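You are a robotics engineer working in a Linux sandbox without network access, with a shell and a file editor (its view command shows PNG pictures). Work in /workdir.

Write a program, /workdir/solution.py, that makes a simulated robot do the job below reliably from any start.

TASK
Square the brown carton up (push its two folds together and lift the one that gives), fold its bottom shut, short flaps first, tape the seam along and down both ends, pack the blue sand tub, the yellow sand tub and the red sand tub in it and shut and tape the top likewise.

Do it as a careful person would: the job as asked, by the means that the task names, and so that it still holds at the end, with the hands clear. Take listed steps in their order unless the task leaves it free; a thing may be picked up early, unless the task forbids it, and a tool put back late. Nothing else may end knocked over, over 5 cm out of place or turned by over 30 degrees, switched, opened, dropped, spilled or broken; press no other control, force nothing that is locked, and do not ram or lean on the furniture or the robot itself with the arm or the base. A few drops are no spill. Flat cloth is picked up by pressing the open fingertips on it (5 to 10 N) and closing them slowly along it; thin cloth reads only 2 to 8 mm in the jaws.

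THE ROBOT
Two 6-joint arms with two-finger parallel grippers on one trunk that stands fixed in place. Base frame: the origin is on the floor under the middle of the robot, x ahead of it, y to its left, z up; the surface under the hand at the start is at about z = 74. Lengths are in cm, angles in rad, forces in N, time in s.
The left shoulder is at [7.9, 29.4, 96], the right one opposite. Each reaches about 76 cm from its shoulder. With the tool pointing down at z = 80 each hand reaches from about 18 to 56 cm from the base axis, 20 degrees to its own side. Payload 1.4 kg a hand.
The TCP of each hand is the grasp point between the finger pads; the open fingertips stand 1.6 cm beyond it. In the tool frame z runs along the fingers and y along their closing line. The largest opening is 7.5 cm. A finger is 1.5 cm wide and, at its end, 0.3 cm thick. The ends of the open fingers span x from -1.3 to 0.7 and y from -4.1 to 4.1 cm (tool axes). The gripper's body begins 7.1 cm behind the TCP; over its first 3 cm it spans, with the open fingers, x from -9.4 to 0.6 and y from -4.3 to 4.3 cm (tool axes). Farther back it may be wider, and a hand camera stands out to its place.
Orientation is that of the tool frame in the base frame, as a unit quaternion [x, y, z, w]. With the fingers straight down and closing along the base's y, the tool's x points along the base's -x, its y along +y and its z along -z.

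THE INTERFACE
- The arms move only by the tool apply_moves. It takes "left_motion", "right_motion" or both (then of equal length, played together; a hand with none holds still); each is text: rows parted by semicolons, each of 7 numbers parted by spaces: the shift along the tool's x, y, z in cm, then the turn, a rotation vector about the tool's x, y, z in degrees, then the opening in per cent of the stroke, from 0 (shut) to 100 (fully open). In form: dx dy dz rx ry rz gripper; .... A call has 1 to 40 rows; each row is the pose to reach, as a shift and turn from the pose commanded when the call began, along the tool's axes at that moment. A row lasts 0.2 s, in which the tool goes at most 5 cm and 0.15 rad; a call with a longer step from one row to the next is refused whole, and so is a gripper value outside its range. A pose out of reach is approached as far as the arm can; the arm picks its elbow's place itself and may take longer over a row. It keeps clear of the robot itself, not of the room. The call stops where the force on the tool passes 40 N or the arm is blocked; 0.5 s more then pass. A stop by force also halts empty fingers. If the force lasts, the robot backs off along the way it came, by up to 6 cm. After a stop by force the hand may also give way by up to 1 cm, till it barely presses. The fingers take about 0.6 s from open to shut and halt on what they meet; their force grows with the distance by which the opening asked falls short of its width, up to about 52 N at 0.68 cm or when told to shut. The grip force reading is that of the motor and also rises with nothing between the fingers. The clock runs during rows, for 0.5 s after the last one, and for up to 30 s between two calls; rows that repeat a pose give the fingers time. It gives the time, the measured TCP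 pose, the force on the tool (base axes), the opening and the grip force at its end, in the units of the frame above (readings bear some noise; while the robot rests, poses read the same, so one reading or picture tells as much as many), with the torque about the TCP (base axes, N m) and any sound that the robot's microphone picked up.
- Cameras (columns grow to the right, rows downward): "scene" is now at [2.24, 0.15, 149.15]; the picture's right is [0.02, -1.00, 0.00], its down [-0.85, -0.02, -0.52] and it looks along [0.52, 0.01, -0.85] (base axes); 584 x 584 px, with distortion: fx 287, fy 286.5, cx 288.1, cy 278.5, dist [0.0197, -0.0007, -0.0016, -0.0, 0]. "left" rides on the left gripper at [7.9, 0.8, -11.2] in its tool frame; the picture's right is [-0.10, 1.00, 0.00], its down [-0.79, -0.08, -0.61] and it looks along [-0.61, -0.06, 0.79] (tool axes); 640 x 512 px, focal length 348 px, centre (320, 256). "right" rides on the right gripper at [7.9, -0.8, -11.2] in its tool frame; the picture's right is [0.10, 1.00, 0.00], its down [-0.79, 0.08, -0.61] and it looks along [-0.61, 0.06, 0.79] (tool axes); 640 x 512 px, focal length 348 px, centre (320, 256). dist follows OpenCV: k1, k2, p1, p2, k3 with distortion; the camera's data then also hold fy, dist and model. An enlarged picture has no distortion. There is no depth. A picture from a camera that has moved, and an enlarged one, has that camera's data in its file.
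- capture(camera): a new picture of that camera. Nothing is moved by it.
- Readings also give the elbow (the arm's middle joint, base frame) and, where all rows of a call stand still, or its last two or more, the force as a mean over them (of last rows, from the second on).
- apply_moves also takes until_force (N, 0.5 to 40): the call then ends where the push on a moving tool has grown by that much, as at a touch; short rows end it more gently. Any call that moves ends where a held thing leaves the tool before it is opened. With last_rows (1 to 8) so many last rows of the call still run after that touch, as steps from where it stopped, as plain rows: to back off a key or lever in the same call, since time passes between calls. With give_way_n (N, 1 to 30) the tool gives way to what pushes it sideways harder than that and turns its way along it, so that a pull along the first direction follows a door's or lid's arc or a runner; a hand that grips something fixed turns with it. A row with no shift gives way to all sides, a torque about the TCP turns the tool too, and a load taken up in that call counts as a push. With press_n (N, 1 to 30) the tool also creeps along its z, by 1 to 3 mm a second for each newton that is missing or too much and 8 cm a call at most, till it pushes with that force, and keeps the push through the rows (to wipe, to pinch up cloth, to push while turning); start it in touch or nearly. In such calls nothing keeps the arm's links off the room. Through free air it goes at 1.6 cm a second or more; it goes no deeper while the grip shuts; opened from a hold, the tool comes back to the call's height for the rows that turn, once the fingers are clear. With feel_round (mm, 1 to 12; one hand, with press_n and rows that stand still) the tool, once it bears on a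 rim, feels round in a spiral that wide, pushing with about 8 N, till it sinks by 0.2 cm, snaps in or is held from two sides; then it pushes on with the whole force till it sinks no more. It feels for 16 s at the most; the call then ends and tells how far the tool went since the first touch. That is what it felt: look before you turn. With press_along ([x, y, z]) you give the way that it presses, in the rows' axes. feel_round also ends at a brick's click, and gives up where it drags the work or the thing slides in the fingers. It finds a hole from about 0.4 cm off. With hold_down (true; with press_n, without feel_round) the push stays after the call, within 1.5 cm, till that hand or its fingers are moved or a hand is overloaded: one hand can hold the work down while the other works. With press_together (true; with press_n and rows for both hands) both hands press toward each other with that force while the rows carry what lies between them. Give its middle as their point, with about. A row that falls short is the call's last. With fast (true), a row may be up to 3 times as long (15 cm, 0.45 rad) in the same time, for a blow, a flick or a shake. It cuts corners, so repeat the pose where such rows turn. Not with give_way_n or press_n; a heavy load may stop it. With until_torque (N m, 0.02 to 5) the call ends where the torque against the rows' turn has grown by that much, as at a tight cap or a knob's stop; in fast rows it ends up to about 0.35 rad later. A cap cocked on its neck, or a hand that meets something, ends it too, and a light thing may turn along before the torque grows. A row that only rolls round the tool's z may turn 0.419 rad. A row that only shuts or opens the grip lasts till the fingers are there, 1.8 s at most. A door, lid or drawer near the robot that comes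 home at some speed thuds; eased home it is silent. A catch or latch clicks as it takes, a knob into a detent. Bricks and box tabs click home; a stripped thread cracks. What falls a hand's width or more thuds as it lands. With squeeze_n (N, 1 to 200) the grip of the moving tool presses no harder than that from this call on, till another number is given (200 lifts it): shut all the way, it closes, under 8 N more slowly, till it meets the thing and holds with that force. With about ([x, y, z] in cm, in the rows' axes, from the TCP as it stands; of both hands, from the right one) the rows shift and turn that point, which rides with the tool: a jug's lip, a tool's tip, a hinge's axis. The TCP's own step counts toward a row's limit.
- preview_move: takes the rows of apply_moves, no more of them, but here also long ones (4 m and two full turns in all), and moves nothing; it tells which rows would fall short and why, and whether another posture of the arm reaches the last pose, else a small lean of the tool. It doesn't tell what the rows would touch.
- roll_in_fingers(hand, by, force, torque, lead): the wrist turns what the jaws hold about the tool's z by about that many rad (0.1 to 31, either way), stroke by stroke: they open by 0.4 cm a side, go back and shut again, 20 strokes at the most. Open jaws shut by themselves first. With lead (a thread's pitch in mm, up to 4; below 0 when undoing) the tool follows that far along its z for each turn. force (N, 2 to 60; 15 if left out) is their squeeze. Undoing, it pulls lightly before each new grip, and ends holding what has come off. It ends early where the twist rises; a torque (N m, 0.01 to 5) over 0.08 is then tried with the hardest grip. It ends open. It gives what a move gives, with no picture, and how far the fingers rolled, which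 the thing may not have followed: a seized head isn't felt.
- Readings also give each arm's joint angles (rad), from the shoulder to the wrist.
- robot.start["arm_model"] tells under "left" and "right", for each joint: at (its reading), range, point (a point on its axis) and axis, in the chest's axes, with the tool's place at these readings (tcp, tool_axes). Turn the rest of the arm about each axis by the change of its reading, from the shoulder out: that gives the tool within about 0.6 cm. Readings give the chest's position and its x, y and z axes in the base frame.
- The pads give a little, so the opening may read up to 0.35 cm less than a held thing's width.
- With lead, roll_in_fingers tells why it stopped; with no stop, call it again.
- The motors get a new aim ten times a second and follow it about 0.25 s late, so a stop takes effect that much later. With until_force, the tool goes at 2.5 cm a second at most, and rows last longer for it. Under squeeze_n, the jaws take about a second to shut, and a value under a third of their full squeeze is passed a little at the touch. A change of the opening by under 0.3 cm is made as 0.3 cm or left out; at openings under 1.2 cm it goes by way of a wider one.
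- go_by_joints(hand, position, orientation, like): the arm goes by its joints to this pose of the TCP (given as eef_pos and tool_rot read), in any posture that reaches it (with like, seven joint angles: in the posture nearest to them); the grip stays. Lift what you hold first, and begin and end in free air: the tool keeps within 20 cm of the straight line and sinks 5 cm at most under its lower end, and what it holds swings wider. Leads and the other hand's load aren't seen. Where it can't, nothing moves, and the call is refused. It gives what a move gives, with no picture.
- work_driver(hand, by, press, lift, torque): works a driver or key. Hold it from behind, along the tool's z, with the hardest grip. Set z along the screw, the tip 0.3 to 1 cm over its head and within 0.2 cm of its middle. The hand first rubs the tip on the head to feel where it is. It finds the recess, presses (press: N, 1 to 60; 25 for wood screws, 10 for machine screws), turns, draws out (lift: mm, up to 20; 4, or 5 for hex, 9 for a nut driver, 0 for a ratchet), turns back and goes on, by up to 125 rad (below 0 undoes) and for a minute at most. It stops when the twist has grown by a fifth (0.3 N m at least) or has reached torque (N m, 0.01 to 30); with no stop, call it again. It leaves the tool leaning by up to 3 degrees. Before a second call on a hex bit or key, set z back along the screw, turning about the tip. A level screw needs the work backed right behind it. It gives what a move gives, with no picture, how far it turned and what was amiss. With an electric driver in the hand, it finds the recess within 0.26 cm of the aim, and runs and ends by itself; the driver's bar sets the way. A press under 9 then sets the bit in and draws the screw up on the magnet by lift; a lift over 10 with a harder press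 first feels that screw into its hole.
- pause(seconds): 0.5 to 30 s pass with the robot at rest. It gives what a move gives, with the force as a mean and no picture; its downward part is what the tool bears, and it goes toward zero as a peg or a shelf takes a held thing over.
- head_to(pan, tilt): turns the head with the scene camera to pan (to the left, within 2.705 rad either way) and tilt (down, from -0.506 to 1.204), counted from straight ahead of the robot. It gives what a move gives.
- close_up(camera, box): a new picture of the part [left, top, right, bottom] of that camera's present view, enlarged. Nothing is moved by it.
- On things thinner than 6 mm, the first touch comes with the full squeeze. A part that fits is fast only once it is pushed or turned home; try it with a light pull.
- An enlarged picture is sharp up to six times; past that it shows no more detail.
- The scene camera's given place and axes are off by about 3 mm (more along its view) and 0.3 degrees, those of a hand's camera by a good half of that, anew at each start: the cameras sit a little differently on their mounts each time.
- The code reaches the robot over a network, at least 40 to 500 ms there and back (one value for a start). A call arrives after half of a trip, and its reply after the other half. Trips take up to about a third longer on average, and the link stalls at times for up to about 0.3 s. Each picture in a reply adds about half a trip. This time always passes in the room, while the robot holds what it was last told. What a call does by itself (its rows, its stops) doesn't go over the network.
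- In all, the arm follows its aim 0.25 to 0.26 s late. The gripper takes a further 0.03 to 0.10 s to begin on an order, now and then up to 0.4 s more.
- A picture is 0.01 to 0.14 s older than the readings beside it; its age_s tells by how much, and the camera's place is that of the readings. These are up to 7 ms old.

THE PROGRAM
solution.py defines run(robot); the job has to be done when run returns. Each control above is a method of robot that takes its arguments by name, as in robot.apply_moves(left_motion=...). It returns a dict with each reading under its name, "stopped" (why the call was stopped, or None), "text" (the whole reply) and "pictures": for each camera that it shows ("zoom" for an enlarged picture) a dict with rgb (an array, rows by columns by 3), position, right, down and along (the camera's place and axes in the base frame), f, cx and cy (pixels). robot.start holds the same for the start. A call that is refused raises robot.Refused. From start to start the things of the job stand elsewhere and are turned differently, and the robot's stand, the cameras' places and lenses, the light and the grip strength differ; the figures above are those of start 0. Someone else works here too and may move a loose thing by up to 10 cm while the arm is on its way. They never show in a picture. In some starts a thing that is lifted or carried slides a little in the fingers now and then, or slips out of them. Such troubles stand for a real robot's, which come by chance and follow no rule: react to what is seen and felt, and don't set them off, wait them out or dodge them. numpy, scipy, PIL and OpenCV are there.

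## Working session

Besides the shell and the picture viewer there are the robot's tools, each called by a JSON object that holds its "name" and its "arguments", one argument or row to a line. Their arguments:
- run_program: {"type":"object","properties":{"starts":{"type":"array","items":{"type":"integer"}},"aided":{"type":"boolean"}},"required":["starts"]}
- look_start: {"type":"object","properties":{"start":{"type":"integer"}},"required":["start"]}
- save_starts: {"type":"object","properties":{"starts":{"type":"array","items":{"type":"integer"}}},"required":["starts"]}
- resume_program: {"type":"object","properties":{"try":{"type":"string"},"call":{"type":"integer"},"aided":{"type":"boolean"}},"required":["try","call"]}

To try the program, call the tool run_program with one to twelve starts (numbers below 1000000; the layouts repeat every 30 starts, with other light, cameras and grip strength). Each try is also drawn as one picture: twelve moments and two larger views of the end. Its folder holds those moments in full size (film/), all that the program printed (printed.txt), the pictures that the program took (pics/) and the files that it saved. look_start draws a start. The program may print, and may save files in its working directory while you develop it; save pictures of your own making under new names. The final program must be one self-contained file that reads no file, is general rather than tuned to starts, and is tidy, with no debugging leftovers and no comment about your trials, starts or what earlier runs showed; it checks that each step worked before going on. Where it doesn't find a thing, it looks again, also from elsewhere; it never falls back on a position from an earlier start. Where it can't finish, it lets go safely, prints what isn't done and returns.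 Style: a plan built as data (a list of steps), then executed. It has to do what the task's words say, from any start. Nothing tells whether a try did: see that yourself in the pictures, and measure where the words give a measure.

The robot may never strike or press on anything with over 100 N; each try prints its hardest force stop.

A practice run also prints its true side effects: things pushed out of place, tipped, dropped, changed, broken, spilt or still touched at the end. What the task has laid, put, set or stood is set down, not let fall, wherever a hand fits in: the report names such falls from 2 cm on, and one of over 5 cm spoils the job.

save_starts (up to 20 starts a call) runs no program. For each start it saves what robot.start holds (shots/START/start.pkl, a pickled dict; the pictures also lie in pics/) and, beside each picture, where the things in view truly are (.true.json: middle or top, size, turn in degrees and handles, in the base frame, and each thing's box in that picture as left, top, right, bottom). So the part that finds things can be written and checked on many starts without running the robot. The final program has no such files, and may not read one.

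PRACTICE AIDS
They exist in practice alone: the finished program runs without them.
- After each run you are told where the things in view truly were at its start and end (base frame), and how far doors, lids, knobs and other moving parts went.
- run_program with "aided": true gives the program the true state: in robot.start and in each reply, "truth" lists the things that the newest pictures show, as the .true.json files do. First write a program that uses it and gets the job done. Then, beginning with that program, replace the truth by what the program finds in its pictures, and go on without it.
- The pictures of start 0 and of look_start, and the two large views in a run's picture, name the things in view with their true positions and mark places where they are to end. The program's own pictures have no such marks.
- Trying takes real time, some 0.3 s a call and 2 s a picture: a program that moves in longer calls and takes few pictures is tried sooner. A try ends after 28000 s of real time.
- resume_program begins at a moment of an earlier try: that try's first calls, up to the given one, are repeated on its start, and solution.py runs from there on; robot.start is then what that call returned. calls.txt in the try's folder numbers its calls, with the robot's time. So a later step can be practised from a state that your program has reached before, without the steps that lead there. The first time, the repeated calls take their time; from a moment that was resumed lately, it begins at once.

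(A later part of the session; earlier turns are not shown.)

```bash
cd /workdir && cat src/c_work.py src/t_truth.py src/z_dev.py tmp/cal.py tmp/e.py
```

```text
# ---------------------------------------------------------------- finding the things

PARKING = dict(left=Way(vec(22, 42, 97), lean(35, 20)), right=Way(vec(20, -50, 97), lean(-45, 10)))
HEAD_POSES = ((-0.35, 0.95), (-0.65, 0.85), (0.0, 0.85))
BOARDS_BEHIND = 41


def park(job, *hands):
    """Take the hands out of the scene camera's view of the work."""
    for hand in hands or HANDS:
        arm = job.rig.arms[hand]
        arm.point = TIP
        if norm(arm.goal() - PARKING[hand].p) > 1:
            job.rig.travel(arm, PARKING[hand])


def glance(job, point=None, radius=None):
    """A picture of the scene or of a part of it, its colours, and the pixels that the arms hide."""
    view = job.rig.look() if point is None else job.rig.zoom(point, radius)
    hidden = silhouette(view, [], [arm.balls(arm.q) + (0, 0, 0, 0.8) for arm in job.rig.arms.values()]) > 0
    return view, Colours(view, job.table), hidden


def search(job, find):
    """Find a thing; where that fails, look again with the head turned elsewhere."""
    try:
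        for pose in HEAD_POSES:
            job.rig.face(*pose)
            try:
                return find()
            except Trouble as trouble:
                log('   SEARCH', pose, trouble)  #DEV
                failure = trouble
        raise failure
    finally:
        job.rig.face(*HEAD_POSES[0])


def table_patch(job, view, mask, z, least):
    """The places of the largest patch of a colour on the table."""
    image, places = plan_view(view, mask, z, (job.edge + 0.5, job.edge + BOARDS_BEHIND), (-80, 40))
    return places[largest_patch(ndimage.binary_fill_holes(image > 0.5), least)]


def see_table(job):
    job.table = table_colour(job.rig.look())
    view, colours, _ = glance(job)
    image, places = plan_view(view, colours.table, TABLE, (20, 75), (-60, 40), 0.5)
    top = largest_patch(image > 0.5, 2)
    job.edge = np.percentile(places[top.argmax(0), 0, 0][top.any(0)], 30) + 1.2
    job.rig.blocks['table'] = Block(vec(job.edge + 50, 0, TABLE - 10), 0, vec(50, 120, 10))
    job.rig.blocks['boards'] = Block(vec(job.edge + BOARDS_BEHIND + 17, 0, TABLE), 0, vec(20, 120, 60))


def see_tray(job):
    view, colours, hidden = glance(job)
    middle, size, yaw = cv2.minAreaRect(table_patch(job, view, colours.dark & ~hidden, TABLE + 0.8, 3)[:, :2].astype(np.float32))
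    if not 15 < min(size) <= max(size) < 24:
        raise Trouble('the tray is not found')
    job.rig.blocks['tray'] = Block(level(middle, TABLE), yaw, vec(size[0] / 2 - 0.3, size[1] / 2 - 0.3, 1.2))
    dev_seen('order tray', middle)  #DEV


def tub_block(lid):
    return Block(lid - TUB_HEIGHT / 2 * Z, 0, vec(2.4, 2.4, TUB_HEIGHT / 2))


def on_tray(job, place, margin=0.0):
    tray = job.rig.blocks['tray']
    return bool((np.abs((place - tray.centre) @ turn(Z, tray.yaw)) < tray.half - margin)[:2].all())


def find_lid(view, mask, z, x_range, y_range):
    """The middle of the patch that is most like a tub's lid, or None."""
    image, places = plan_view(view, mask, z - 0.4, x_range, y_range)
    radius = np.hypot(*np.mgrid[-16:17, -16:17]) / 4
    disc, ring = radius < 2.4, (radius > 3.2) & (radius < 4)
    likeness = cv2.filter2D(image, -1, disc / disc.sum() - ring / ring.sum(), borderType=cv2.BORDER_CONSTANT)
    best = places[np.unravel_index(likeness.argmax(), likeness.shape)]
    if likeness.max() > 0.6:
        return level(places[(image > 0.5) & (np.linalg.norm(places - best, axis=2) < 3.6)].mean(0), z)


def see_tub(job, colour):
    """The middle of the top of a tub's lid."""
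    def find():
        view, colours, _ = glance(job)
        for z in (TABLE + TUB_HEIGHT + TRAY_FLOOR, TABLE + TUB_HEIGHT):
            lid = find_lid(view, getattr(colours, colour), z, (job.edge - 3, job.edge + BOARDS_BEHIND - 3), (-70, 45))
            if lid is None:
                raise Trouble('the %s tub is not found' % colour)
            if on_tray(job, lid):
                break
        return lid

    lid = search(job, find)
    job.rig.blocks[colour] = tub_block(lid)
    dev_seen(colour + ' sand tub', lid)  #DEV
    return lid


def fit_gun(job, hub, yaws):
    view, colours, hidden = glance(job, hub - 5 * X, 24)
    mask = colours.orange | colours.red
    near = silhouette(view, [cylinder(hub, 22, 4)]) > 0
    if job.box:
        hidden |= silhouette(view, carton_shape(job.stance, job.carton)) > 0
    evidence = evidence_of(mask, hidden | ~near | colours.brown & ~mask)
    (x, y, yaw), misfit = fit_outline(view, evidence, lambda v: gun_shape(level(v, GUN_HEIGHT), turn(Z, v[2])),
                                      [vec(*hub[:2], yaw) for yaw in yaws], (0.7, 0.7, 5))
    log('   GUN %.1f %.1f yaw %.1f misfit %.2f' % (x, y, yaw, misfit))  #DEV
    if misfit > 0.45:
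        raise Trouble('the tape gun is not found')
    return Gun(vec(x, y, GUN_HEIGHT), wrap(yaw))


def see_gun(job):
    def find():
        view, colours, hidden = glance(job)
        if job.box:
            hidden |= silhouette(view, carton_shape(job.stance, job.carton)) > 0
        hub = table_patch(job, view, (colours.orange | colours.red) & ~hidden, TABLE + 4, 12).mean(0)
        return fit_gun(job, level(hub, GUN_HEIGHT), range(-180, 180, 15))

    job.gun = search(job, find)
    job.rig.blocks['gun'] = gun_block(job.gun)
    dev_seen('red tape gun', job.rig.blocks['gun'].centre, job.gun.yaw)  #DEV
    return job.gun


def carton_evidence(job, view, colours, hidden):
    """Tape, the table's wooden edge and the pictures on the boards are brown too, so they count for little."""
    if 'gun' in job.rig.blocks:
        hidden = hidden | (silhouette(view, [], [np.c_[job.gun.hub + GUN_BALLS[:, :3] @ turn(Z, job.gun.yaw).T, GUN_BALLS[:, 3] + 0.5]]) > 0)
    evidence = evidence_of(colours.brown, hidden | colours.red | colours.yellow | colours.blue)
    top = np.array([(x, y, TABLE) for x in (job.edge + 0.5, job.edge + BOARDS_BEHIND) for y in range(-70, 41, 5)])
    evidence[(evidence > 0) & (colours.orange | (silhouette(view, [top]) == 0))] = 0.02
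    return evidence


def fit_carton(job, middle, stances, scan):
    view, colours, hidden = glance(job, middle, 26)
    evidence = carton_evidence(job, view, colours, hidden)
    spot = np.argwhere(largest_patch(evidence > 0.5, 3)).mean(0)[::-1]
    fits = []
    for stance in stances:
        skew = 2 if stance == FLAT else 90
        shape = partial(carton_shape, stance)
        guesses = [np.r_[job.carton[:3], skew, job.carton[4:]]] if job.box else []
        for yaw in range(45, 180, 15):
            guess = np.r_[0, 0, yaw, skew, job.carton[4:]]
            offset = np.vstack(shape(guess)).mean(0)
            guess[:2] = (view.on_level(spot, offset[2]) - offset)[:2]
            guesses.append(guess)
        fits.append((*fit_outline(view, evidence, shape, guesses, (1, 1, 4, 4, 10, 10, 10, 10),
                                  lambda v: ((v[3] - skew) / 200) ** 2 + 1e-4 * np.abs(v[4:] - job.carton[4:]).sum()), stance))
    values, misfit, stance = min(fits, key=lambda fit: fit[1])
    values[4:] = job.carton[4:]
    if scan:
        values[4:] = flap_angles(view, colours.light, evidence, stance, values, scan)
    dev_carton(view, evidence, stance, values, fits)  #DEV
    if misfit > 0.22:
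        raise Trouble('the carton is not found')
    return stance, values


def see_box(job, stances=None, scan=()):
    """Find the carton in one of these stances, and measure the flaps named in scan."""
    def find():
        view, colours, hidden = glance(job)
        middle = table_patch(job, view, carton_evidence(job, view, colours, hidden) > 0.5, TABLE + 5 * bool(job.box), 6).mean(0)
        return fit_carton(job, middle, stances or [job.stance], scan)

    job.stance, job.carton = search(job, find)
    x, y, yaw = job.carton[:3]
    job.box = Box(vec(x, y, TABLE) if job.stance == FLAT else carton_axes(job.stance, *job.carton[:4])[0], yaw)
    corners = np.vstack(carton_shape(job.stance, job.carton)) @ turn(Z, yaw)
    low, high = corners.min(0), corners.max(0)
    job.rig.blocks['carton'] = Block(turn(Z, yaw) @ (low + high) / 2, yaw, (high - low) / 2)
    return job.box


def confirm_box(job):
    """With the hands about to touch it, make sure that the carton is still where it was seen."""
    values = fit_carton(job, job.rig.blocks['carton'].centre, [job.stance], ())[1]
    if norm(values[:2] - job.carton[:2]) > 1.3 or abs(values[2] - job.carton[2]) > 7:
        raise Trouble('the carton has been moved')


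def free_spot(job, x, y, yaw, length, width):
    """The place nearest to (x, y), to the right of the tray, where an outline of these half sizes is clear of it."""
    outline = [(a, b, 0) for a in np.linspace(-length, length, 13) for b in np.linspace(-width, width, 13)] @ turn(Z, yaw).T
    while job.rig.blocks['tray'].gap(np.c_[outline + (x, y, TABLE), np.zeros(len(outline))]).min() < 1.2:
        y -= 0.25
    return vec(x, y, TABLE)


def survey(job):
    """Find everything, and choose the places to work at."""
    job.rig.blocks['things'] = Block(vec(75, 0, TABLE), 0, vec(47, 120, 8))
    park(job)
    search(job, partial(see_table, job))
    search(job, partial(see_tray, job))
    for colour in COLOURS:
        see_tub(job, colour)
    job.gun_home = see_gun(job)
    see_box(job)
    del job.rig.blocks['things']
    spots(job)


def spots(job):
    home = job.gun_home.hub
    y = max(-20.5, home[1] + 27.5)
    job.flat = Box(free_spot(job, max(52, job.edge + 16), max(-19, home[1] + 35), 90, 11.4, 12.6), 90)
    job.bench = free_spot(job, max(46, job.edge + 10), y, 90, END, SIDE + 1.5)
    job.taping = free_spot(job, max(48, job.edge + 11), y, TAPING_YAW, END, SIDE)
    job.gun_rest = Gun(vec(max(53, job.edge + 14), job.taping[1] - 24, GUN_HEIGHT), 52)
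    log('SPOTS', job.edge, f1(job.flat.centre), f1(job.bench), f1(job.taping))  #DEV


# Poses (x, y, z, azimuth, tilt, roll) in which the scene camera sees a hand's landmarks against the table.
SHOWING = dict(left=[(39, -24, 97, -20, 70, 85), (40, -25, 100, -95, 75, 0), (37, -19, 100, -90, 50, -85), (38, -21, 99, -80, 60, -100),
                     (52, -23, 91, -70, 75, -75), (54, -23, 90, -60, 75, -100), (49, -8, 99, -20, 70, -60), (51, -19, 87, 10, 70, -40)],
               right=[(48, -12, 91, 95, 60, 0), (43, -11, 96, 75, 75, -5), (44, -11, 90, 30, 70, -75), (44, -11, 97, 75, 75, 75),
                      (55, -14, 89, 85, 70, 105), (52, -21, 89, 75, 20, 65), (38, -13, 99, 15, 15, -15), (37, -31, 95, -45, 60, 55)])


def on_flat(job, flat, hand):
    """A place on top of the flat carton, well inside the table's edge, for this hand's fingertips."""
    along, height = dict(left=(7, 0.87), right=(-14, 1.25))[hand]
    place = flat.centre + along * flat.s + height * Z
    return place + np.clip(job.edge + 5 - place[0], -2, 4) * flat.n


def calibrate(job, hand):
    """The readings are off by centimetres, so show the hand to the scene camera and touch the flat carton with it."""
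    rig, arm = job.rig, job.rig.arms[hand]
    shots, touches = [], []
    arm.point = TCP
    for x, y, z, *angles in SHOWING[hand]:
        rig.travel(arm, Way(vec(x, y, z), lean(*angles), 100))
        rig.wait(0.5)
        p, R = arm.fk(arm.q)
        view, colours, _ = glance(job, p + R @ vec(2, 0, -5), 15)
        shots.append((view, colours.light, arm.q))
    fit_arm(arm, shots, touches)
    rig.settle(arm)
    park(job, hand)
    place = on_flat(job, see_box(job), hand)
    for tilt in dict(left=(62, 45), right=(55, 20))[hand]:
        rig.travel(arm, Way(place + 4 * Z, lean(heading(place - arm.points[0]), tilt), 0))
        for height in np.arange(2, -5, -0.7):
            rig.move(**{hand: Way(place + height * Z)}, step=0.7)
            log('      touch %.1f low %.2f lag %.2f' % (height, lowest_point(arm, arm.q) - place[2], (arm.at() - arm.goal())[2]))  #DEV
            if (arm.at() - arm.goal())[2] > 2.2:
                touches.append((arm.q, place[2] - 0.4))
                break
        rig.move(**{hand: Way(level(arm.at(), place[2] + 4))})
    pickle.dump(([(v.__dict__, l, q) for v, l, q in shots], touches, arm.camera), open('cal_%s.pkl' % hand, 'wb'))  #DEV
    if fit_arm(arm, shots, touches) < 6:
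        raise Trouble('the %s hand is not seen well enough' % hand)
    rig.settle(arm)
    park(job, hand)


def carton_parts(x, now):
    R = Rotation.from_rotvec(x[3:6]).as_matrix(); u, w, m = R[:, 0], R[:, 1], R[:, 2]
    d, e = cos(x[6]) * u + sin(x[6]) * m, -sin(x[6]) * u + cos(x[6]) * m
    out = {}
    for name, c, inward, h, ax in (('front', -7.5 * d, m, 5.05, u), ('back', 7.5 * d, -m, 5.05, u), ('left', -11 * u, -e, 4.7, d), ('right', 11 * u, e, 4.7, d)):
        c = x[:3] + c - 0.175 * inward
        out['brown carton' + ('' if name == 'front' else ' %s wall' % name)] = (c, None if name == 'front' else w)
        for end, k in (('top', 1), ('bottom', -1)):
            n = 'brown carton %s %s flap' % (name, end); f = now.get(n, 0)
            out[n] = (c + k * (h + 3.75 * cos(f)) * w + 3.75 * sin(f) * inward, ax)
    return out


def carton_fit(quiet=False):
    T = {k: t for k, t in DEV.get('fresh', {}).items() if 'carton' in k and 'inside' not in k and 'centre' in t}
    if DEV.get('dry') or len(T) < 3: return
    now = {k: t['now'] for k, t in T.items() if 'now' in t}
    def res(x):
        P = carton_parts(x, now); r = [0.003 * (x[6] - 90)]
        for k, t in T.items():
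            r += list(P[k][0] - t['centre'])
            if 'axis' in t: r += list(10 * np.cross(P[k][1], t['axis']))
            if k.endswith('wall'): r.append(0.3 * (x[6] - (180 - t['now'] if 'back' in k else t['now'])))
        return r
    c0 = np.mean([t['centre'] for t in T.values()], 0)
    fit = min((least_squares(res, np.r_[c0, rotvec(turn(Z, yaw) @ turn(X, p)), 60]) for p in (0, -90, 180, 90) for yaw in (-90,)), key=lambda f: f.cost)
    x = fit.x; R = Rotation.from_rotvec(x[3:6]).as_matrix()
    s = R[:, 0] * np.sign(R[1, 0])
    if not quiet:
        log('   CARTON', f1(x[:3]), 'yaw %.0f roll %.0f' % (heading(s), math.degrees(math.asin(s[2]))), 'pitch %.0f' % math.degrees(math.atan2(R[:, 1] @ toward(heading(s) - 90), R[2, 1])), 'a %.0f' % x[6])
    return x[:3], heading(s), x[6]


def dev_carton(view, evidence, stance, values, fits):
    t = carton_fit(True)
    err = '' if t is None else 'err %s yaw %.1f skew %.0f' % (f1((carton_axes(stance, *values[:4])[0] - t[0])), values[2] - t[1], t[2])
    log('   BOX', stance, f1(values), 'misfit', ' '.join('%.2f' % f[1] for f in fits), err)
    im = view.rgb.copy(); im[evidence == 0] //= 2
    for P in carton_shape(stance, values): cv2.polylines(im, [cv2.convexHull(np.round(view.pixel(P) * 16).astype(np.int32))], True, (0, 255, 0), 1, cv2.LINE_AA, 4)
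    cv2.imwrite('box_%04d.jpg' % DEV['time'], im[..., ::-1])


def dev_seen(name, p, yaw=None):
    t = DEV.get('fresh', {}).get(name)
    log('   SEEN', name, f1(p[:2]), '' if t is None else 'err ' + f1(np.array(p[:2]) - t['centre'][:2]) + ('' if yaw is None else ' %.1f' % (yaw - t['yaw'])))


def gun_truth(job, seam):
    t = DEV.get('fresh', {}).get('red tape gun')
    if t and not DEV.get('dry'):
        p, R = seam.arm.fk(seam.arm.q)
        c = p + R @ ((vec(-3.8, -0.95, 0) - HANDLE) @ TAPING)
        e = vec(*t['centre']) - c
        log('   GUN true-model s %.1f n %.1f z %.1f' % (e @ seam.s, e @ seam.n, e[2]), t.get('yaw'), t.get('tilt'))


class Job:
    def __init__(self, robot):
        self.rig = Rig(robot)
        self.stance, self.carton, self.box = FLAT, np.zeros(8), None


def run(robot):
    job = Job(robot)
    at = resume(job)
    names = [n for n, f in STEPS]
    try:
        for n, f in STEPS[names.index(at) + 1 if at in names else 0:]:
            log('==', n)
            try: f(job)
            except Trouble as e:
                if 'moved' not in str(e): raise
                log('RETRY', e); park(job); f(job)
            mark(job, n)
            if n == STOP: break
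    except Trouble as e:
        log('TROUBLE', e, [(f.name, f.lineno) for f in traceback.extract_tb(e.__traceback__)][1:])
        if DEV.get('dry'): raise
    try:
        job.rig.look(); angles(); job.rig.zoom(job.bench + 8 * Z, 28)
    except Exception as e:
        log(repr(e))
def slide(job):
    for k in range(3):
        if is_in_place(job): return
        slide_flat(job)
def sq(job):
    square(job); see_box(job, [FLAT, LYING])
def st(job):
    stand(job, FLAP + .15); see_box(job, [LYING, BOTTOM_UP], (0, 1, 2, 3))
STEPS = [('survey', survey), ('cal_l', partial(calibrate, hand='left')), ('cal_r', partial(calibrate, hand='right')), ('slide', slide), ('square', sq), ('stand', st)]
STOP = None
from functools import partial
def pack_blue(job):
    for c in COLOURS:
        if c not in job.rig.blocks: job.rig.blocks[c] = tub_block(see_tub(job, c))
    job.rig.blocks['tray'] = job.rig.blocks['tray']._replace(half=vec(9.5, 9.5, 1.2))
    job.up = 1
    pack(job, 'blue')
def up(job):
    job.up = 1
    stand(job, BOARD)
def board(job):
    job.rig.robot.close_up(camera='scene', box=[300, 75, 430, 205])
STEPS = [('survey', survey),  ('square', square), ('stand', partial(stand, foot=FLAP + 0.15)), ('spread', spread), ('short', fold_short_flaps), ('far', partial(fold_long_flap, side=1)), ('near', partial(fold_long_flap, side=-1)), ('turn', turn_for_taping),
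         ('ready', ready_gun), ('gun', pick_up_gun), ('hold', hold_flaps), ('start', start_strip), ('anchor', anchor), ('end', end_strip), ('down', put_down_gun),
         ('back', turn_back), ('lay', lay_down), ('upright', up), ('spread2', spread), ('blue', pack_blue), ('yellow', partial(pack, colour='yellow')), ('red', partial(pack, colour='red')),
         ('short2', partial(fold_short_flaps, deepest=120)), ('near2', partial(fold_long_flap, side=-1, tuck=True)), ('far2', partial(fold_long_flap, side=1)), ('turn2', turn_for_taping), ('gun2', pick_up_gun), ('hold2', hold_flaps), ('start2', start_strip), ('anchor2', anchor), ('end2', end_strip), ('down2', put_down_gun), ('home', return_gun)]
STOP = None
```

```bash
cd /workdir && cat src/d_carton.py
```

```text
# ---------------------------------------------------------------- handling the carton

def is_in_place(job):
    flat = see_box(job)
    return norm(flat.centre - job.flat.centre) < 2 and abs(flat.yaw - job.flat.yaw) < 6


def slide_flat(job):
    """Press a fingertip of each hand on the flat carton, and draw it to the place where it is squared."""
    rig, flat = job.rig, job.box
    rig.left.point = rig.right.point = TIP
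    grips = {hand: (on_flat(job, flat, hand) - flat.centre) @ turn(Z, flat.yaw) for hand in HANDS}

    def tips(share, above=0.0, push=0.0):
        centre, yaw = (a + share * (b - a) for a, b in zip(flat, job.flat))
        places = {hand: centre + turn(Z, yaw) @ grips[hand] + above * Z for hand in HANDS}
        return {hand: Way(place, lean(heading(place - rig.arms[hand].points[0]), *dict(left=(55, -70), right=(25, 0))[hand]), 0, -push * Z)
                for hand, place in places.items()}

    for hand, way in tips(0, 4).items():
        rig.travel(rig.arms[hand], way)
    confirm_box(job)
    rig.move(**tips(0), step=1)
    rig.move(**tips(0, 0, 4))
    path = [tips(share, 0, 4) for share in (0.25, 0.5, 0.75, 1, 1, 1)]
    rig.follow(*([ways[hand] for ways in path] for hand in HANDS), only=vec(1, 1, 0))
    rig.move(**{hand: [Way(arm.at(), force=NO_PUSH), Way(arm.at() + 4 * Z)] for hand, arm in rig.arms.items()})
    rig.blocks['carton'] = rig.blocks['carton']._replace(centre=job.flat.centre - 7.5 * job.flat.s + 0.6 * Z, yaw=job.flat.yaw)
    park(job)


def square(job):
    """Hold the flat carton down, push its right fold toward the left one and lift it.

    The creases spring back, so the walls are taken well past upright.
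    """
    rig = job.rig
    flat = see_box(job)
    O, s, n = flat.centre, flat.s, flat.n
    rig.blocks['carton'] = Block(O - 7.5 * s, flat.yaw, vec(18.5, 12.6, 1.3))
    R_left = turn(s, -38) @ lean(flat.yaw - 180, 25)
    R_right = turn(n, 40) @ turn(s, -27) @ lean(flat.yaw - 90)
    rig.left.point, rig.right.point = vec(0.7, 0, 1.6), vec(0, -3.75, 1.6)
    pin, fold = O - 1.5 * s - 14.5 * n, O - 27.2 * s - 1.5 * n
    rig.travel(rig.left, Way(pin + 6 * Z, R_left, 0))
    rig.travel(rig.right, Way(fold + 6 * Z, R_right, 100))
    rig.move(left=Way(pin - 0.5 * Z), right=Way(fold - 0.3 * Z), step=1.5)
    pin = level(pin, rig.left.at()[2])
    rig.move(left=Way(pin + 0.7 * Z), step=1.5)
    pin = pin + 2.6 * n
    rig.move(left=[Way(pin - 1.4 * n + 0.3 * Z), Way(pin + 0.25 * Z), Way(pin + 0.7 * n - 0.9 * Z)], step=0.5)
    pin = rig.left.at()
    rig.move(left=Way(pin, force=n - 10 * Z))
    rig.move(right=Way(fold + 1.7 * s + 0.3 * Z, force=4 * s), step=0.7)
    angles()  #DEV
    if (rig.right.at() - rig.right.goal()) @ s > 1.2:
        raise Trouble('the flat carton slid from under the left finger')
    hinge = O - HALF_LENGTH * s + 0.5 * Z - 1.5 * n
    rig.right.point = vec(0, -3.75, 1.2)

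    def arc(angle, radius, push):
        out = sin(angle) * Z - cos(angle) * s
        R = R_right @ turn(Y, 15 * np.clip((angle - 70) / 50, 0, 1))
        return Way(hinge + radius * out, R, force=-push * out * max(0, 1 - angle / 90))

    rig.move(right=[arc(a, 14.5, 4) for a in range(5, 91, 5)] + [arc(a, 13.5, 4) for a in range(95, 138, 6)], step=1.5)
    angles()  #DEV
    rig.wait(6)
    rig.move(right=[arc(a, 13.5, 0) for a in range(130, 65, -10)])
    rig.move(left=[Way(force=NO_PUSH), Way(pin - 5 * n + 6 * Z)], right=Way(rig.right.goal() + 4 * Z - 4 * s))
    rig.blocks['carton'] = Block(O, flat.yaw, vec(12.5, 12.6, 15.8))
    park(job)


def stand(job, foot):
    """Pinch the upper flap of the lying carton and tumble it onto its far end, which juts out by foot."""
    rig, arm = job.rig, job.rig.right
    box = see_box(job)
    rig.blocks['carton'] = Block(level(box.centre, TABLE), box.yaw, vec(12, 12.6, 15.8))
    hinge = box.centre - HALF_HEIGHT * box.n + (HALF_WIDTH + BOARD / 2) * Z
    arm.point = TCP

    def pinch(hinge, tilt, yaw, grip=None):
        R = lean(yaw - 90, tilt, 90)
        return Way(hinge - 5.5 * R[:, 2] - 5 * toward(yaw), R, grip)

    take = pinch(hinge, 60, box.yaw)
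    before = hinge - 6 * box.n - 5 * box.s + Z
    rig.travel(arm, Way(before - 3.5 * box.n + 3 * Z, take.R, 100))
    rig.move(right=[Way(before), take], step=2)
    rig.move(right=Way(grip=0), hold=1)
    pivot = job.bench - SIDE * X

    def tumbled(angle):
        return pivot + turn(Y, angle) @ vec(-2 * HALF_HEIGHT - foot, 0, HALF_WIDTH + SIDE + BOARD / 2)

    rig.move(right=[pinch(hinge + 6 * Z, 60, box.yaw), pinch(tumbled(55) + 3 * Z - 2 * X, 20, 90)], step=2)
    rig.move(right=[pinch(tumbled(a) - 0.3 * Z - 2 * X, tilt, 90) for a, tilt in ((55, 20), (65, 20), (75, 20), (83, 22), (90, 25))]
             + [pinch(tumbled(90), 25, 90)], step=1.5)
    rig.move(right=Way(grip=60), hold=1)
    rig.move(right=Way(arm.goal() - 6 * arm.aim[1][:, 2]))
    rig.blocks['carton'] = Box(job.bench + (HALF_HEIGHT + foot) * Z, 90).block(FLAP)
    park(job, 'right')


def on_flap(box, inward, angle, radius, off):
    """A point on the flap that folds toward inward: so far from its crease, and so far off its outer face."""
    long = abs(inward @ box.n) > 0.5
    crease = box.rim - (HALF_WIDTH + BOARD / 2) * inward if long else box.rim - BOARD * Z - (HALF_LENGTH + BOARD / 2) * inward
    return crease + radius * (sin(angle) * inward + cos(angle) * Z) + off * (sin(angle) * Z - cos(angle) * inward)


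def folding_push(inward, angle, radius, stiffness, lag=0, rest=0):
    """The push that a crease of this stiffness (N m / rad) takes; it yields from about 52 degrees on."""
    size = stiffness * math.radians(np.clip(angle - rest, 0, 52)) / radius * 100
    return size * (cos(angle - lag) * inward - sin(angle - lag) * Z)


def pinch_long_flap(box, side, along, tilt, angle, radius=6.0, grip=0, force=NO_PUSH):
    """The left hand's place on the near (-1) or the far (1) long flap."""
    R = turn(box.s, -side * angle) @ lean(box.yaw - 180, tilt)
    return Way(on_flap(box, -side * box.n, angle, radius, 0) + along * box.s, R, grip, force)


def spread(job):
    """Bend both long flaps outward, so that the short ones can pass between them."""
    rig = job.rig
    box = see_box(job)
    rig.blocks['carton'] = box.block(FLAP)
    s, n = box.s, box.n
    rig.left.point, rig.right.point = TCP, TIP
    R_right = lean(box.yaw - 35, 38)

    def pinch(angle, radius=6.0, grip=0, stiffness=0.0):
        return pinch_long_flap(box, -1, 6.5, 55, angle, radius, grip, folding_push(-n, -angle, radius, stiffness))

    def tip(angle, radius=6.0, stiffness=0.0):
        return Way(on_flap(box, -n, angle, radius, -0.6) + 4.5 * s, R_right, 0, folding_push(n, -angle, radius, stiffness))

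    rig.travel(rig.left, pinch(-10, 12, 50))
    rig.move(left=[pinch(0, 9, 50), pinch(0, 6, 50), pinch(0)], hold=1, step=2)
    rig.travel(rig.right, tip(20, 11))
    rig.move(right=tip(22, 6.5), step=2.5)
    sweep = range(10, -36, -5)
    rig.move(left=[pinch(min(0, a), stiffness=0.45) for a in sweep], right=[tip(a, stiffness=0.5) for a in sweep], step=1, hold=6)
    angles()  #DEV
    rig.move(left=[pinch(-20), pinch(-8), pinch(-8)], right=[tip(-20), tip(20), tip(20, 10.5)], step=2)
    rig.move(left=[pinch(-8, 6, 50), pinch(-8, 6, 50), pinch(-10, 11, 50)], step=2)
    rig.blocks['carton'] = box.block(FLAP, SIDE + 1.5, SIDE + 1.5)
    park(job)


def fold_short_flaps(job, deepest=140):
    """Push both short flaps in at once, well past shut, so that they stay down."""
    rig = job.rig
    box = see_box(job)
    rig.blocks['carton'] = box.block(FLAP, SIDE + 1.5, SIDE + 1.5)
    inward = dict(left=-box.s, right=box.s)
    first = dict(left=lean(box.yaw - 155, 42), right=lean(box.yaw - 35, 40))
    last = dict(left=lean(box.yaw - 135, 40), right=lean(box.yaw - 45, 28))

    def tips(*poses):
        return {hand: [Way(on_flap(box, inward[hand], angle, radius, 0.8), blend(first[hand], last[hand], np.clip((angle - 50) / 60, 0, 1)),
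                           0, folding_push(inward[hand], angle, radius, stiffness, 12)) for angle, radius, stiffness in poses]
                for hand in HANDS}

    for hand, (way,) in tips((-15, 11, 0)).items():
        rig.arms[hand].point = TIP
        rig.travel(rig.arms[hand], way)
    rig.move(**tips((-20, 6.6, 0)))
    DEV['top'] = box.centre[2] < 83  #DEV
    rig.follow(**tips(*[(a, 6.0, 0.4) for a in range(0, deepest + 1, 10)]))
    angles()  #DEV
    rig.wait(10)
    rig.move(**tips((110, 6.2, 0.2), (85, 6.2, 0), (30, 7, 0), (10, 10, 0)))
    park(job)


def tuck_short_flaps(job, box, pinch):
    """Hold both short flaps down with the open right hand, while the left one draws the near flap over them."""
    rig, s, n = job.rig, box.s, box.n
    R = lean(box.yaw, 26, 90)
    rig.right.point = TIP + 3.9 * np.sign(R[:, 1] @ s) * Y
    spot = box.rim + 5.2 * s - 1.6 * n - 1.2 * Z
    rig.travel(rig.right, Way(spot + 14 * Z - 5 * s + 2 * n, R, 100))
    rig.move(right=[Way(spot + 7 * Z - 2 * s), Way(spot + 3.5 * Z), Way(spot, force=-5 * Z)], step=1.5)
    angles(); rig.zoom(box.rim, 18)  #DEV
    rig.move(left=pinch(34, 0, 2), swing=0.06)
    angles()  #DEV
    rig.move(right=[Way(spot + 3 * Z, force=NO_PUSH), Way(spot + 7 * Z - 2 * s + 0.5 * n), Way(spot + 14 * Z - 5 * s + 2 * n)], step=2)
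    angles()  #DEV


def fold_long_flap(job, side, tuck=False):
    """Pinch the near (-1) or the far (1) long flap by its left end, and keep it folded till its crease has set."""
    rig, arm = job.rig, job.rig.left
    box = see_box(job)
    rig.blocks['carton'] = box.block(FLAP, SIDE + 1.5, SIDE + 1.5)

    def pinch(angle, grip=0, push=0.0, back=0.0):
        way = pinch_long_flap(box, side, 9.0, 76, angle, 6.2, grip, -push * Z)
        return way._replace(p=way.p - back * way.R[:, 2])

    arm.point = TCP
    rig.travel(arm, pinch(-5, 55, 0, 7))
    rig.move(left=[pinch(-5, 55), pinch(-5), pinch(-5)], step=2)
    if tuck:
        tuck_short_flaps(job, box, pinch)
    for angle in (0, 15, 30, 45, 60, 75, 84)[3 * tuck:]:
        rig.move(left=pinch(angle, 0, 5), swing=0.07)
        angles()  #DEV
    rig.wait(8); rig.zoom(box.rim, 18)
    angles()  #DEV
    rig.move(left=[pinch(60, 0, 3), pinch(50), pinch(50, 40), pinch(50, 40), pinch(50, 40, 0, 7)], step=2)
    park(job, 'left')


TAPING_YAW = 131


def against_end(inward, n, splay, pitch):
    """Tool axes that put a finger's rough back on an end wall; the pitch is counted from straight down toward n."""
    return frame(sin(splay) * inward + cos(splay) * (sin(pitch) * n - cos(pitch) * Z), np.cross(Z, n))


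def carry(job, route, axes, squeeze):
    """Squeeze the carton's end walls between the two shut hands and take it along a route.

    The route lists the middle between the hands, the yaw and the hands' pitch; axes gives both tools' axes for these two.
    """
    rig = job.rig
    rig.left.point = rig.right.point = TIP

    walls = [END + 0.2, END + 0.2]

    def hands(middle, yaw, pitch, gap=0.0, push=0.0, back=0.0):
        return [Way(middle + (wall + gap) * out - back * R[:, 2], R, 0, -push * out)
                for wall, out, R in zip(walls, (toward(yaw), -toward(yaw)), axes(yaw, pitch))]

    def go(*poses, **pace):
        rig.move(*map(list, zip(*poses)), **pace)

    def away(middle, yaw, pitch):
        return hands(middle, yaw, np.clip(pitch, 15, 50), 2.5, 0, 5)

    for arm, way in zip(rig.arms.values(), away(*route[0])):
        rig.travel(arm, way)
    go(hands(*route[0], 2.5), hands(*route[0]), hands(*route[0], 0, squeeze), step=1.5, hold=2)
    walls[:] = [abs((arm.at() - route[0][0]) @ toward(route[0][1])) for arm in rig.arms.values()]
    go(hands(*route[0], 0, squeeze))
    carton_fit(); rig.zoom(route[0][0], 22)  #DEV
    for a, b in zip(route, route[1:]):
        count = max(1, int(max(abs(b[1] - a[1]), abs(b[2] - a[2])) / 8))
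        go(*[hands(*(x + (y - x) * k / count for x, y in zip(a, b)), 0, squeeze) for k in range(1, count + 1)], step=1.2, swing=0.08)
        carton_fit()  #DEV
    rig.zoom(route[-1][0], 22)  #DEV
    go(hands(*route[-1]), hands(*route[-1], 2.5), away(*route[-1]), step=2)


def swivel(job, spot, yaw, above):
    """Slide and turn the carton on the table."""
    def axes(yaw, pitch):
        s = toward(yaw)
        return lean(yaw - 170, 45, -90), turn(s, -pitch) @ frame(sin(9) * s - cos(9) * Z, toward(yaw - 90))

    box = see_box(job)
    job.rig.blocks['carton'] = box.block(above)
    goal = Box(level(spot, box.centre[2]), yaw)
    carry(job, [(b.centre - 3 * b.n + Z, b.yaw, np.interp(b.yaw, (90, TAPING_YAW), (35, 55))) for b in (box, goal)], axes, 5)
    job.rig.blocks['carton'] = goal.block(above)
    park(job)


def turn_for_taping(job):
    """Turn the carton so that the arms work on opposite sides of its seam."""
    swivel(job, job.taping, TAPING_YAW + 5, 5.5)


def turn_back(job):
    swivel(job, job.bench + 2 * X, 87, 0.5)


def lay_down(job):
    """Tilt the taped carton onto its far edge, draw that edge nearer, and ease the carton over onto a long wall."""
    def axes(yaw, pitch):
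        s, n = toward(yaw), toward(yaw - 90)
        return against_end(-s, n, 50, pitch), against_end(s, n, 35, pitch)

    def tilted(edge, yaw, angle, press=0.0):
        lever = turn(toward(yaw), angle) @ ((HALF_HEIGHT + FLAP - 1) * Z - (SIDE + 3) * toward(yaw - 90))
        return edge + lever - press * Z, yaw, 58 - 0.35 * angle

    box = see_box(job)
    job.rig.blocks['carton'] = box.block(0.5)
    goal = vec(max(51, job.bench[0] + 1), job.bench[1], TABLE)
    first, last = level(box.centre + SIDE * box.n, TABLE), goal - 7 * X
    carry(job, [tilted(first, box.yaw, 0), tilted(first, box.yaw, 18), tilted(last, 90, 22)]
          + [tilted(last, 90, angle, 0.7) for angle in (35, 48, 60, 72)] + [(goal - X + (SIDE + 3.3) * Z, 90, 35)], axes, 5)
    job.rig.blocks['carton'] = Block(goal, 90, vec(12, 12.6, 15.8))
    park(job)
```

```bash
cd /workdir && cat src/e_pack.py src/e_tape.py; cat dev/dry.py
```

```text
# ---------------------------------------------------------------- packing

PAD = vec(-0.5, 0, 0.4)
BELOW_LID = 1.0

# The hand is nearly as long as the carton's opening, so it leans for the two outer places.
Slot = namedtuple('Slot', 'along across azimuth tilt')
SLOTS = dict(blue=Slot(0.1, 0.4, 0, 0), yellow=Slot(6.7, -1, 0, 38), red=Slot(-6.7, -1.2, -165, 38))


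def at_tub(lid, R, above=0.0, grip=None):
    return Way(lid + (above - BELOW_LID) * Z, R, grip)


def tub_grasp(job, arm, colour, lid, tilt):
    """The best tool axes with this tilt for a tub whose lid is at this place, and their merit (below 0: unfit)."""
    blocks = [block for name, block in job.rig.blocks.items() if name not in (colour, 'tray', 'table')]
    bearing = heading(lid - arm.points[0])

    def merit(R):
        q, margin = arm.solve(at_tub(lid, R).p - R @ PAD, R)
        if margin < 0.15:
            return -1
        margin = min(margin, arm.ik(at_tub(lid, R, 6).p - R @ PAD, R, q)[1])
        balls = arm.balls(q, 100)
        return min((margin - 0.15) * 8, min(block.gap(balls).min() for block in blocks) - 0.3, 3)

    options = [lean(bearing + off, tilt) for off in (0, 20, -20, 40, -40, 60, -60, 80, -80)]
    merits = [merit(R) for R in options]
    return options[int(np.argmax(merits))], max(merits)


def take_tub(job, arm, colour, lid, R):
    rig = job.rig
    arm.point = PAD
    rig.travel(arm, at_tub(lid, R, 6, 100))
    if norm(see_tub(job, colour) - lid) > 1:
        raise Trouble('the %s tub has been moved' % colour)
    rig.move(**{arm.name: at_tub(lid, R)}, step=1.5)
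    rig.move(**{arm.name: Way(grip=0)}, hold=2)
    del rig.blocks[colour]
    arm.weight, arm.weight_at = 1.0, PAD
    arm.held = np.array([[*(PAD - (TUB_HEIGHT / 2 - BELOW_LID) * R[2]), 3.1]])
    rig.move(**{arm.name: at_tub(lid, R, 6)}, step=1.5)


def let_go(job, arm, grip):
    arm.weight, arm.held = 0.0, arm.held[:0]
    job.rig.move(**{arm.name: Way(grip=grip)}, hold=2)


def pass_tub(job, colour, lid):
    """Have the left hand put a tub where the right hand can take it."""
    rig = job.rig
    tray = rig.blocks['tray']
    others = [block for name, block in rig.blocks.items() if name not in (colour, 'tray', 'table')]
    places = []
    for x in np.arange(job.edge + 4.5, 52, 2):
        for y in np.arange(-10, 11, 2):
            ball = np.array([[x, y, TABLE, TUB_RADIUS]])
            inside = np.abs((ball[0, :3] - tray.centre) @ turn(Z, tray.yaw))[:2].max() < tray.half[0] - 4.5
            room = min(block.gap(ball).min() for block in others)
            if (inside or tray.gap(ball)[0] > 1.2) and room > 2:
                places.append((0.5 * min(room, 7) - 0.2 * norm(ball[0, :2] - (38, 0)), vec(x, y, TABLE + TUB_HEIGHT + 0.4 * inside)))
    takes = [(tilt, *tub_grasp(job, rig.left, colour, lid, tilt)) for tilt in (20, 35, 5)]
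    best = 0, None
    for _, place in sorted(places, key=lambda p: -p[0])[:12]:
        right = tub_grasp(job, rig.right, colour, place, SLOTS[colour].tilt)[1]
        for tilt, take, merit in takes:
            if min(right, merit) > best[0]:
                put, other = tub_grasp(job, rig.left, colour, place, tilt)
                if min(right, merit, other) > best[0]:
                    best = min(right, merit, other), (take, place, put)
        if best[0] > 1.5:
            break
    if best[1] is None:
        raise Trouble('there is no place to pass the %s tub' % colour)
    take, place, put = best[1]
    log('   pass', colour, f1(lid), f1(place), best[0])  #DEV
    take_tub(job, rig.left, colour, lid, take)
    rig.travel(rig.left, at_tub(place, put, 5))
    rig.move(left=at_tub(place, put, -0.2), step=1)
    let_go(job, rig.left, 100)
    rig.move(left=at_tub(place, put, 6))
    rig.blocks[colour] = tub_block(place)
    park(job, 'left')


def pack(job, colour):
    """Set a tub down in the carton."""
    rig, arm, slot = job.rig, job.rig.right, SLOTS[colour]
    box = see_box(job)
    rig.blocks['carton'] = box.block(FLAP, SIDE + 1.5, SIDE + 1.5)
    lid = see_tub(job, colour)
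    rig.blocks[colour] = tub_block(lid)
    R, merit = tub_grasp(job, arm, colour, lid, slot.tilt)
    log('   direct', colour, merit)  #DEV
    if merit < 1:
        pass_tub(job, colour, lid)
        lid = see_tub(job, colour)
        R, merit = tub_grasp(job, arm, colour, lid, slot.tilt)
    take_tub(job, arm, colour, lid, R)

    def inside(height, shift=0.0, forward=0, grip=None):
        place = level(box.centre + (slot.along + shift) * box.s + slot.across * box.n, TABLE + 2 * BOARD + TUB_HEIGHT)
        return at_tub(place, turn(box.s, -forward) @ lean(box.yaw + slot.azimuth, slot.tilt), height, grip)

    aside = 0 if slot.tilt else 1
    way = [inside(20, -2.3 * aside - 0.4 * slot.along, 15), inside(14, -2.3 * aside, 8), inside(6.3, -2.3 * aside),
           inside(5.3, 0.4 * aside), inside(2.5, 0.4 * aside)]
    rig.travel(arm, way[0])
    rig.move(right=way[1:], step=1.5)
    rig.move(right=inside(-0.3), step=0.8)
    rig.zoom(box.rim, 18); carton_fit()  #DEV
    let_go(job, arm, 88)
    rig.move(right=way[::-1], step=2)
    park(job, 'right')
    log('   TUB', TRUTH.get(colour + ' sand tub'))  #DEV


# ---------------------------------------------------------------- the tape gun

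def handle_grasp(tilt, reverse):
    """Tool axes in the gun's own axes. Only the reversed grasp can bring the roller to both ends of the carton."""
    return frame(vec(sin(tilt), 0, -cos(tilt)), -Y if reverse else Y)


CARRYING, TAPING = handle_grasp(25, False), handle_grasp(15, True)


def at_handle(gun, grasp, above=0.0, back=0.0, grip=None):
    R = turn(Z, gun.yaw) @ grasp
    return Way(gun.hub + turn(Z, gun.yaw) @ HANDLE + above * Z - back * R[:, 2], R, grip)


def take_gun(job, grasp):
    rig, arm = job.rig, job.rig.right
    gun = see_gun(job)
    rig.blocks['gun'] = gun_block(gun)
    arm.point = TCP
    rig.travel(arm, at_handle(gun, grasp, 0, 7, 70))
    rig.move(right=at_handle(gun, grasp), step=2)
    rig.move(right=Way(grip=0), hold=2)
    del rig.blocks['gun']
    arm.weight, arm.weight_at = GUN_WEIGHT, (GUN_MIDDLE - HANDLE) @ grasp
    arm.held = np.c_[(GUN_BALLS[:, :3] - HANDLE) @ grasp, GUN_BALLS[:, 3]]
    rig.move(right=at_handle(gun, grasp, 4), step=1)


def lay_gun(job, gun, grasp):
    rig, arm = job.rig, job.rig.right
    arm.point = TCP
    rig.travel(arm, at_handle(gun, grasp, 4))
    rig.move(right=at_handle(gun, grasp, 0.3), step=1)
    arm.weight, arm.held = 0.0, arm.held[:0]
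    rig.move(right=at_handle(gun, grasp), step=1)
    rig.move(right=Way(grip=70), hold=2)
    rig.move(right=at_handle(gun, grasp, 0, 7))
    job.gun = gun
    rig.blocks['gun'] = gun_block(gun)


def ready_gun(job):
    """Turn the gun on the table, so that it can be taken the other way round."""
    take_gun(job, CARRYING)
    lay_gun(job, job.gun_rest, CARRYING)
    park(job, 'right')


def return_gun(job):
    take_gun(job, CARRYING)
    lay_gun(job, job.gun_home, CARRYING)
    park(job, 'right')


def pick_up_gun(job):
    job.box = see_box(job)
    job.rig.blocks['carton'] = job.box.block(5.5)
    take_gun(job, TAPING)


def put_down_gun(job):
    lay_gun(job, job.gun_rest, TAPING)
    park(job)


# ---------------------------------------------------------------- taping

TAIL = 5.5
FAR_TILT = -55
WALL_PUSH, TOP_PUSH = 3.8, 6.0


class Seam:
    """Places for the roller: so far along the seam from its right end, and so high over the shut flaps."""

    def __init__(self, job):
        self.rig, self.arm = job.rig, job.rig.right
        self.s, self.n = job.box.s, job.box.n
        self.corner = job.box.rim + BOARD * Z - END * self.s
        self.arm.point = (ROLLER - HANDLE) @ TAPING

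    def way(self, along, up, tilt=0, ahead=0.0, down=0.0):
        head, left = sin(tilt) * self.s - cos(tilt) * Z, -sin(tilt) * Z - cos(tilt) * self.s
        R = np.column_stack([head, left, np.cross(head, left)]) @ TAPING
        return Way(self.corner + along * self.s + up * Z, R, 0, ahead * self.s - down * Z)

    def roller(self):
        offset = self.arm.at() - self.corner
        return offset @ self.s, offset[2]

    def go(self, *places, step=1.5):
        DEV['quiet'] = 1  #DEV
        self.rig.move(right=[self.way(*place) for place in places], step=step)
        DEV['quiet'] = 0; log('t%.0f' % DEV['time'], f1(places[-1]), '-> s %.2f z %.2f n %.2f' % (*self.roller(), (self.arm.at() - self.corner) @ self.n), self.rig.sounds[-30:].replace('heard: ', ''))  #DEV
        return self.roller()


def hold_flaps(job):
    """Press both long flaps shut with the left hand's two fingertips."""
    rig, box = job.rig, job.box
    spot = box.rim + 4.5 * box.s
    rig.left.point = TIP
    rig.travel(rig.left, Way(spot + 9 * Z, lean(box.yaw - 180, 47), 100))
    rig.move(left=Way(spot + 4.2 * Z), step=1.5)
    angles(); rig.zoom(box.rim, 18)  #DEV
    rig.move(left=[Way(spot + 3.4 * Z, None, 80, -4 * Z), Way(spot + 2.3 * Z, None, 58, -9 * Z), Way(spot + 0.6 * Z, None, 40, -13 * Z)], step=1)
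    angles()  #DEV
    job.box = see_box(job)
    rig.blocks['carton'] = job.box.block(0.5)


def start_strip(job):
    """Stick the tape to the right end wall, and roll it up over the edge and onto the flaps."""
    seam = Seam(job)
    job.rig.travel(seam.arm, seam.way(-5, -TAIL + 1))
    job.rig.zoom(seam.corner, 20); gun_truth(job, seam)  #DEV
    wall = seam.go((-3, -TAIL), (-ROLLER_RADIUS - 0.6, -TAIL, 0, 2.5))[0]
    wall = seam.go((wall, -TAIL, 0, WALL_PUSH))[0]
    along, up = seam.go((wall, -2, 0, WALL_PUSH), step=1)
    for height in np.arange(-1.5, 3, 0.4):
        along, up = seam.go((wall, height, 0, WALL_PUSH))
        if along > wall + 0.8:
            break
    along, up = seam.go((max(along, wall + 2), height + 0.8, 0, 0, TOP_PUSH))
    seam.go((wall + 8.5, up, 0, 0.5, TOP_PUSH), step=1)
    job.wall = wall
    job.rig.zoom(job.box.rim, 20); angles()  #DEV


def anchor(job):
    """Move the left hand out of the gun's way, and hold the carton down by its far side."""
    rig, box = job.rig, job.box
    arm = rig.left
    rig.move(left=[Way(force=NO_PUSH), Way(arm.goal() + 3 * Z + 2 * box.s, None, 0)])
    spot = box.rim + 6.5 * box.s + 6.2 * box.n
    rig.travel(arm, Way(spot + 3.5 * Z, lean(box.yaw - 221, 68, -35), 0))
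    rig.move(left=Way(spot), step=1.5)
    rig.move(left=Way(arm.at(), force=-12 * Z))
    angles()  #DEV


def end_strip(job):
    """Roll the tape on over the left edge and down the left end wall, and tear it off."""
    seam = Seam(job)
    begin, up = seam.roller()
    edge = job.wall + ROLLER_RADIUS + 2 * END
    for t in (1 / 3, 2 / 3, 1):
        up = seam.go((begin + t * (edge - 3 - begin), up, t * FAR_TILT, 0.3, TOP_PUSH), step=1)[1]
    top = up
    job.rig.zoom(job.box.rim, 20); angles(); gun_truth(job, seam); mark(job, 'anchor_edge')  #DEV
    for ahead in np.arange(edge - 2.5, edge + 4, 0.5):
        along, up = seam.go((ahead, top, FAR_TILT, 0, 4.5))
        if up < top - 0.8:
            break
    wall = seam.go((along, min(up, top - 2), FAR_TILT, -2.5, 0))[0]
    wall = seam.go((wall, min(up, top - 2), FAR_TILT, -WALL_PUSH, 0))[0]
    low = top - ROLLER_RADIUS - TAIL
    seam.go((wall, low, FAR_TILT, -WALL_PUSH), step=1)
    job.rig.zoom(job.box.rim, 20); angles(); gun_truth(job, seam)  #DEV
    job.rig.heard()
    for tilt in (-46, -41, -38, -35):
        seam.go((wall, low, tilt, -WALL_PUSH))
        if 'snap' in job.rig.heard():
            break
    seam.go((wall, low, tilt - 5), (wall + 1.5, low, tilt - 5))
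    job.rig.move(left=[Way(force=NO_PUSH), Way(job.rig.left.goal() + 2 * Z), Way(job.rig.left.goal() + 3 * Z + 3 * seam.n)])
    park(job, 'left')
    seam.go((wall + 3, low + 1, tilt - 5), (wall + 3, top + 2, tilt - 5))
import sys,os,pickle,time,traceback
import numpy as np
from scipy.spatial.transform import Rotation as Rot
os.makedirs('/tmp/dry',exist_ok=True); os.chdir('/tmp/dry')
g={'__name__':'lib'}; exec(compile(open('/workdir/solution.py').read(),'solution.py','exec'),g)
HANDS=g['HANDS']; vec=g['vec']; Z=g['Z']; Box=g['Box']
class Fake:
    class Refused(Exception): pass
    def __init__(s):
        s.start=pickle.load(open('/workdir/shots/28/start.pkl','rb'))
        s.now=dict(s.start); s.now['stopped']=None; s.now['text']=''
        s.kin={h:g['Arm'](h,s.start['arm_model'][h],vec(0,0,96)) for h in HANDS}
        s.q={h:s.kin[h].q0.copy() for h in HANDS}
        s.cmd={h:s.kin[h].chain(s.q[h])[:2] for h in HANDS}
        s.gap=99; s.rows={h:[] for h in HANDS}; s.true={}
    def put(s,h,p,R,q):
        s.q[h]=q; s.cmd[h]=(p,R); s.now[h+'_eef_pos']=p; s.now[h+'_tool_rot']=Rot.from_matrix(R).as_quat(); s.now[h+'_joint angles']=np.insert(q,2,0)
    def apply_moves(s,**k):
        rows={h:[np.array(r.split(),float) for r in k[h+'_motion'].split(';')] for h in HANDS if h+'_motion' in k}
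        base=dict(s.cmd); n=len(next(iter(rows.values()))); arms=g['DEV']['rig'].arms; worst=99
        for i in range(n):
            for h in rows:
                r=rows[h][i]; p0,R0=base[h]; prev=s.cmd[h]
                p=p0+R0@r[:3]; R=R0@Rot.from_rotvec(np.radians(r[3:6])).as_matrix()
                assert np.linalg.norm(p-prev[0])<=5.001 and np.linalg.norm(g['rotvec'](prev[1].T@R))<=.1501,'step'
                s.put(h,p,R,s.kin[h].ik(p,R,s.q[h])[0]); s.now[h+'_width']=round(max(r[6]*.075,g['DEV'].get('width',{}).get(h,0)),2)
            if s.rows:
                for h in rows: s.true[h]=s.rows[h].pop(0)
            a,b=[arms[h].balls(s.true.get(h,s.q[h])) for h in HANDS]
            Dm=np.linalg.norm(a[:,None,:3]-b[None,:,:3],axis=2)-a[:,None,3]-b[None,:,3]
            if Dm.min()<worst: worst=Dm.min(); pair=tuple(int(t) for t in np.unravel_index(Dm.argmin(),Dm.shape))
        for h in rows:
            p,R=s.kin[h].chain(s.true[h])[:2]; s.now[h+'_eef_pos']=p; s.now[h+'_tool_rot']=Rot.from_matrix(R).as_quat(); s.now[h+'_joint angles']=np.insert(s.true[h],2,0)
        if worst<3: print('   arms gap %.1f'%worst,'%d/%d'%pair)
        s.gap=min(s.gap,worst)
        s.now['time']+=n*.2+.5
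        return dict(s.now,text='')
    def pause(s,seconds): s.now['time']+=seconds; return dict(s.now)
    def capture(s,camera): return dict(s.now,pictures={camera:s.start['pictures'][camera]})
    def close_up(s,camera,box): return dict(s.now,pictures={'zoom':s.start['pictures'][camera]})
    def head_to(s,**k): return dict(s.now)
r=Fake()
dr=g['dev_row']
ALL=[]
g['dev_row']=lambda a,q,m:(dr(a,q,m),r.rows[a.name].append(q),ALL.append((a.name,q,a.point)))
if 'RESUME' in g:
    st=pickle.loads(g['RESUME'])
    for h in HANDS:
        a=st['arms'][h]; r.put(h,*a['command'],r.kin[h].ik(*a['command'],a['q'])[0])
    r.start=dict(r.now,pictures=r.start['pictures'])
def see_box(job):
    b=job.rig.blocks['carton']
    if os.environ.get('BOX') and not g['DEV'].get('boxed'):
        g['DEV']['boxed']=1; v=[float(x) for x in os.environ['BOX'].split(',')]; return Box(vec(*v[:3]),v[3])
    if abs(b.half[2]-15.8)<.01: return Box(g['level'](b.centre,81.85),b.yaw)
    if abs(b.half[2]-.25*0-(17.95/2))<.01: g['DEV']['up']=1
    return Box(g['level'](b.centre,79.4 if g['DEV'].get('up') or getattr(job,'up',0) else 86.65),b.yaw)
LAY=pickle.load(open('/workdir/dev/layouts.pkl','rb'))[int(os.environ.get('L',28))]
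D=vec(*LAY['d'],0)
g.update(see_room=lambda job:(35+D[0],g['Block'](vec(*LAY['tray'][:2],74),LAY['tray'][2],vec(9.5,9.5,1.2))),see_flat=lambda job:job.flat,see_box=see_box,
  see_gun=lambda job:getattr(job,'gun',None) or g['Gun'](vec(59.7,-53.6,76.9)+D,0),angles=lambda:0,mark=lambda j,n:print('   margin %.2f'%g['DEV']['margin'],g['DEV']['margin_q'] if g['DEV']['margin']<.12 else '') or g['DEV'].update(margin=9),
  see_tub=lambda job,c:job.rig.blocks[c].centre+2.1*Z if c in job.rig.blocks else g['level'](LAY['tubs'][c],78.6))
if 'Seam' in g:
    real=g['Seam'].roller
    def roller(m):
        a,u=real(m); F=m.arm.force; fs=F@m.s; E=2*g['END']
        if fs>2: return (-1.2,u) if u<.4 else (1.0,1.2)
        if F[2]<-2: return (a,1.2) if a<E+.4 else (E+1.2,-1.5)
        if fs<-2: return E+1.2,u
        return a,u
    g['Seam'].roller=roller
g['DEV']['dry']=True
t=time.time()
try: g['run'](r); print('DRY OK arms gap %.1f'%r.gap,'time',round(r.now['time']),'cpu %.1f'%(time.time()-t))
except Exception as e: print('DRY FAIL',repr(e),[(f.name,f.lineno) for f in traceback.extract_tb(e.__traceback__)][1:])
pickle.dump(ALL,open('/tmp/dry/rows.pkl','wb'))
```

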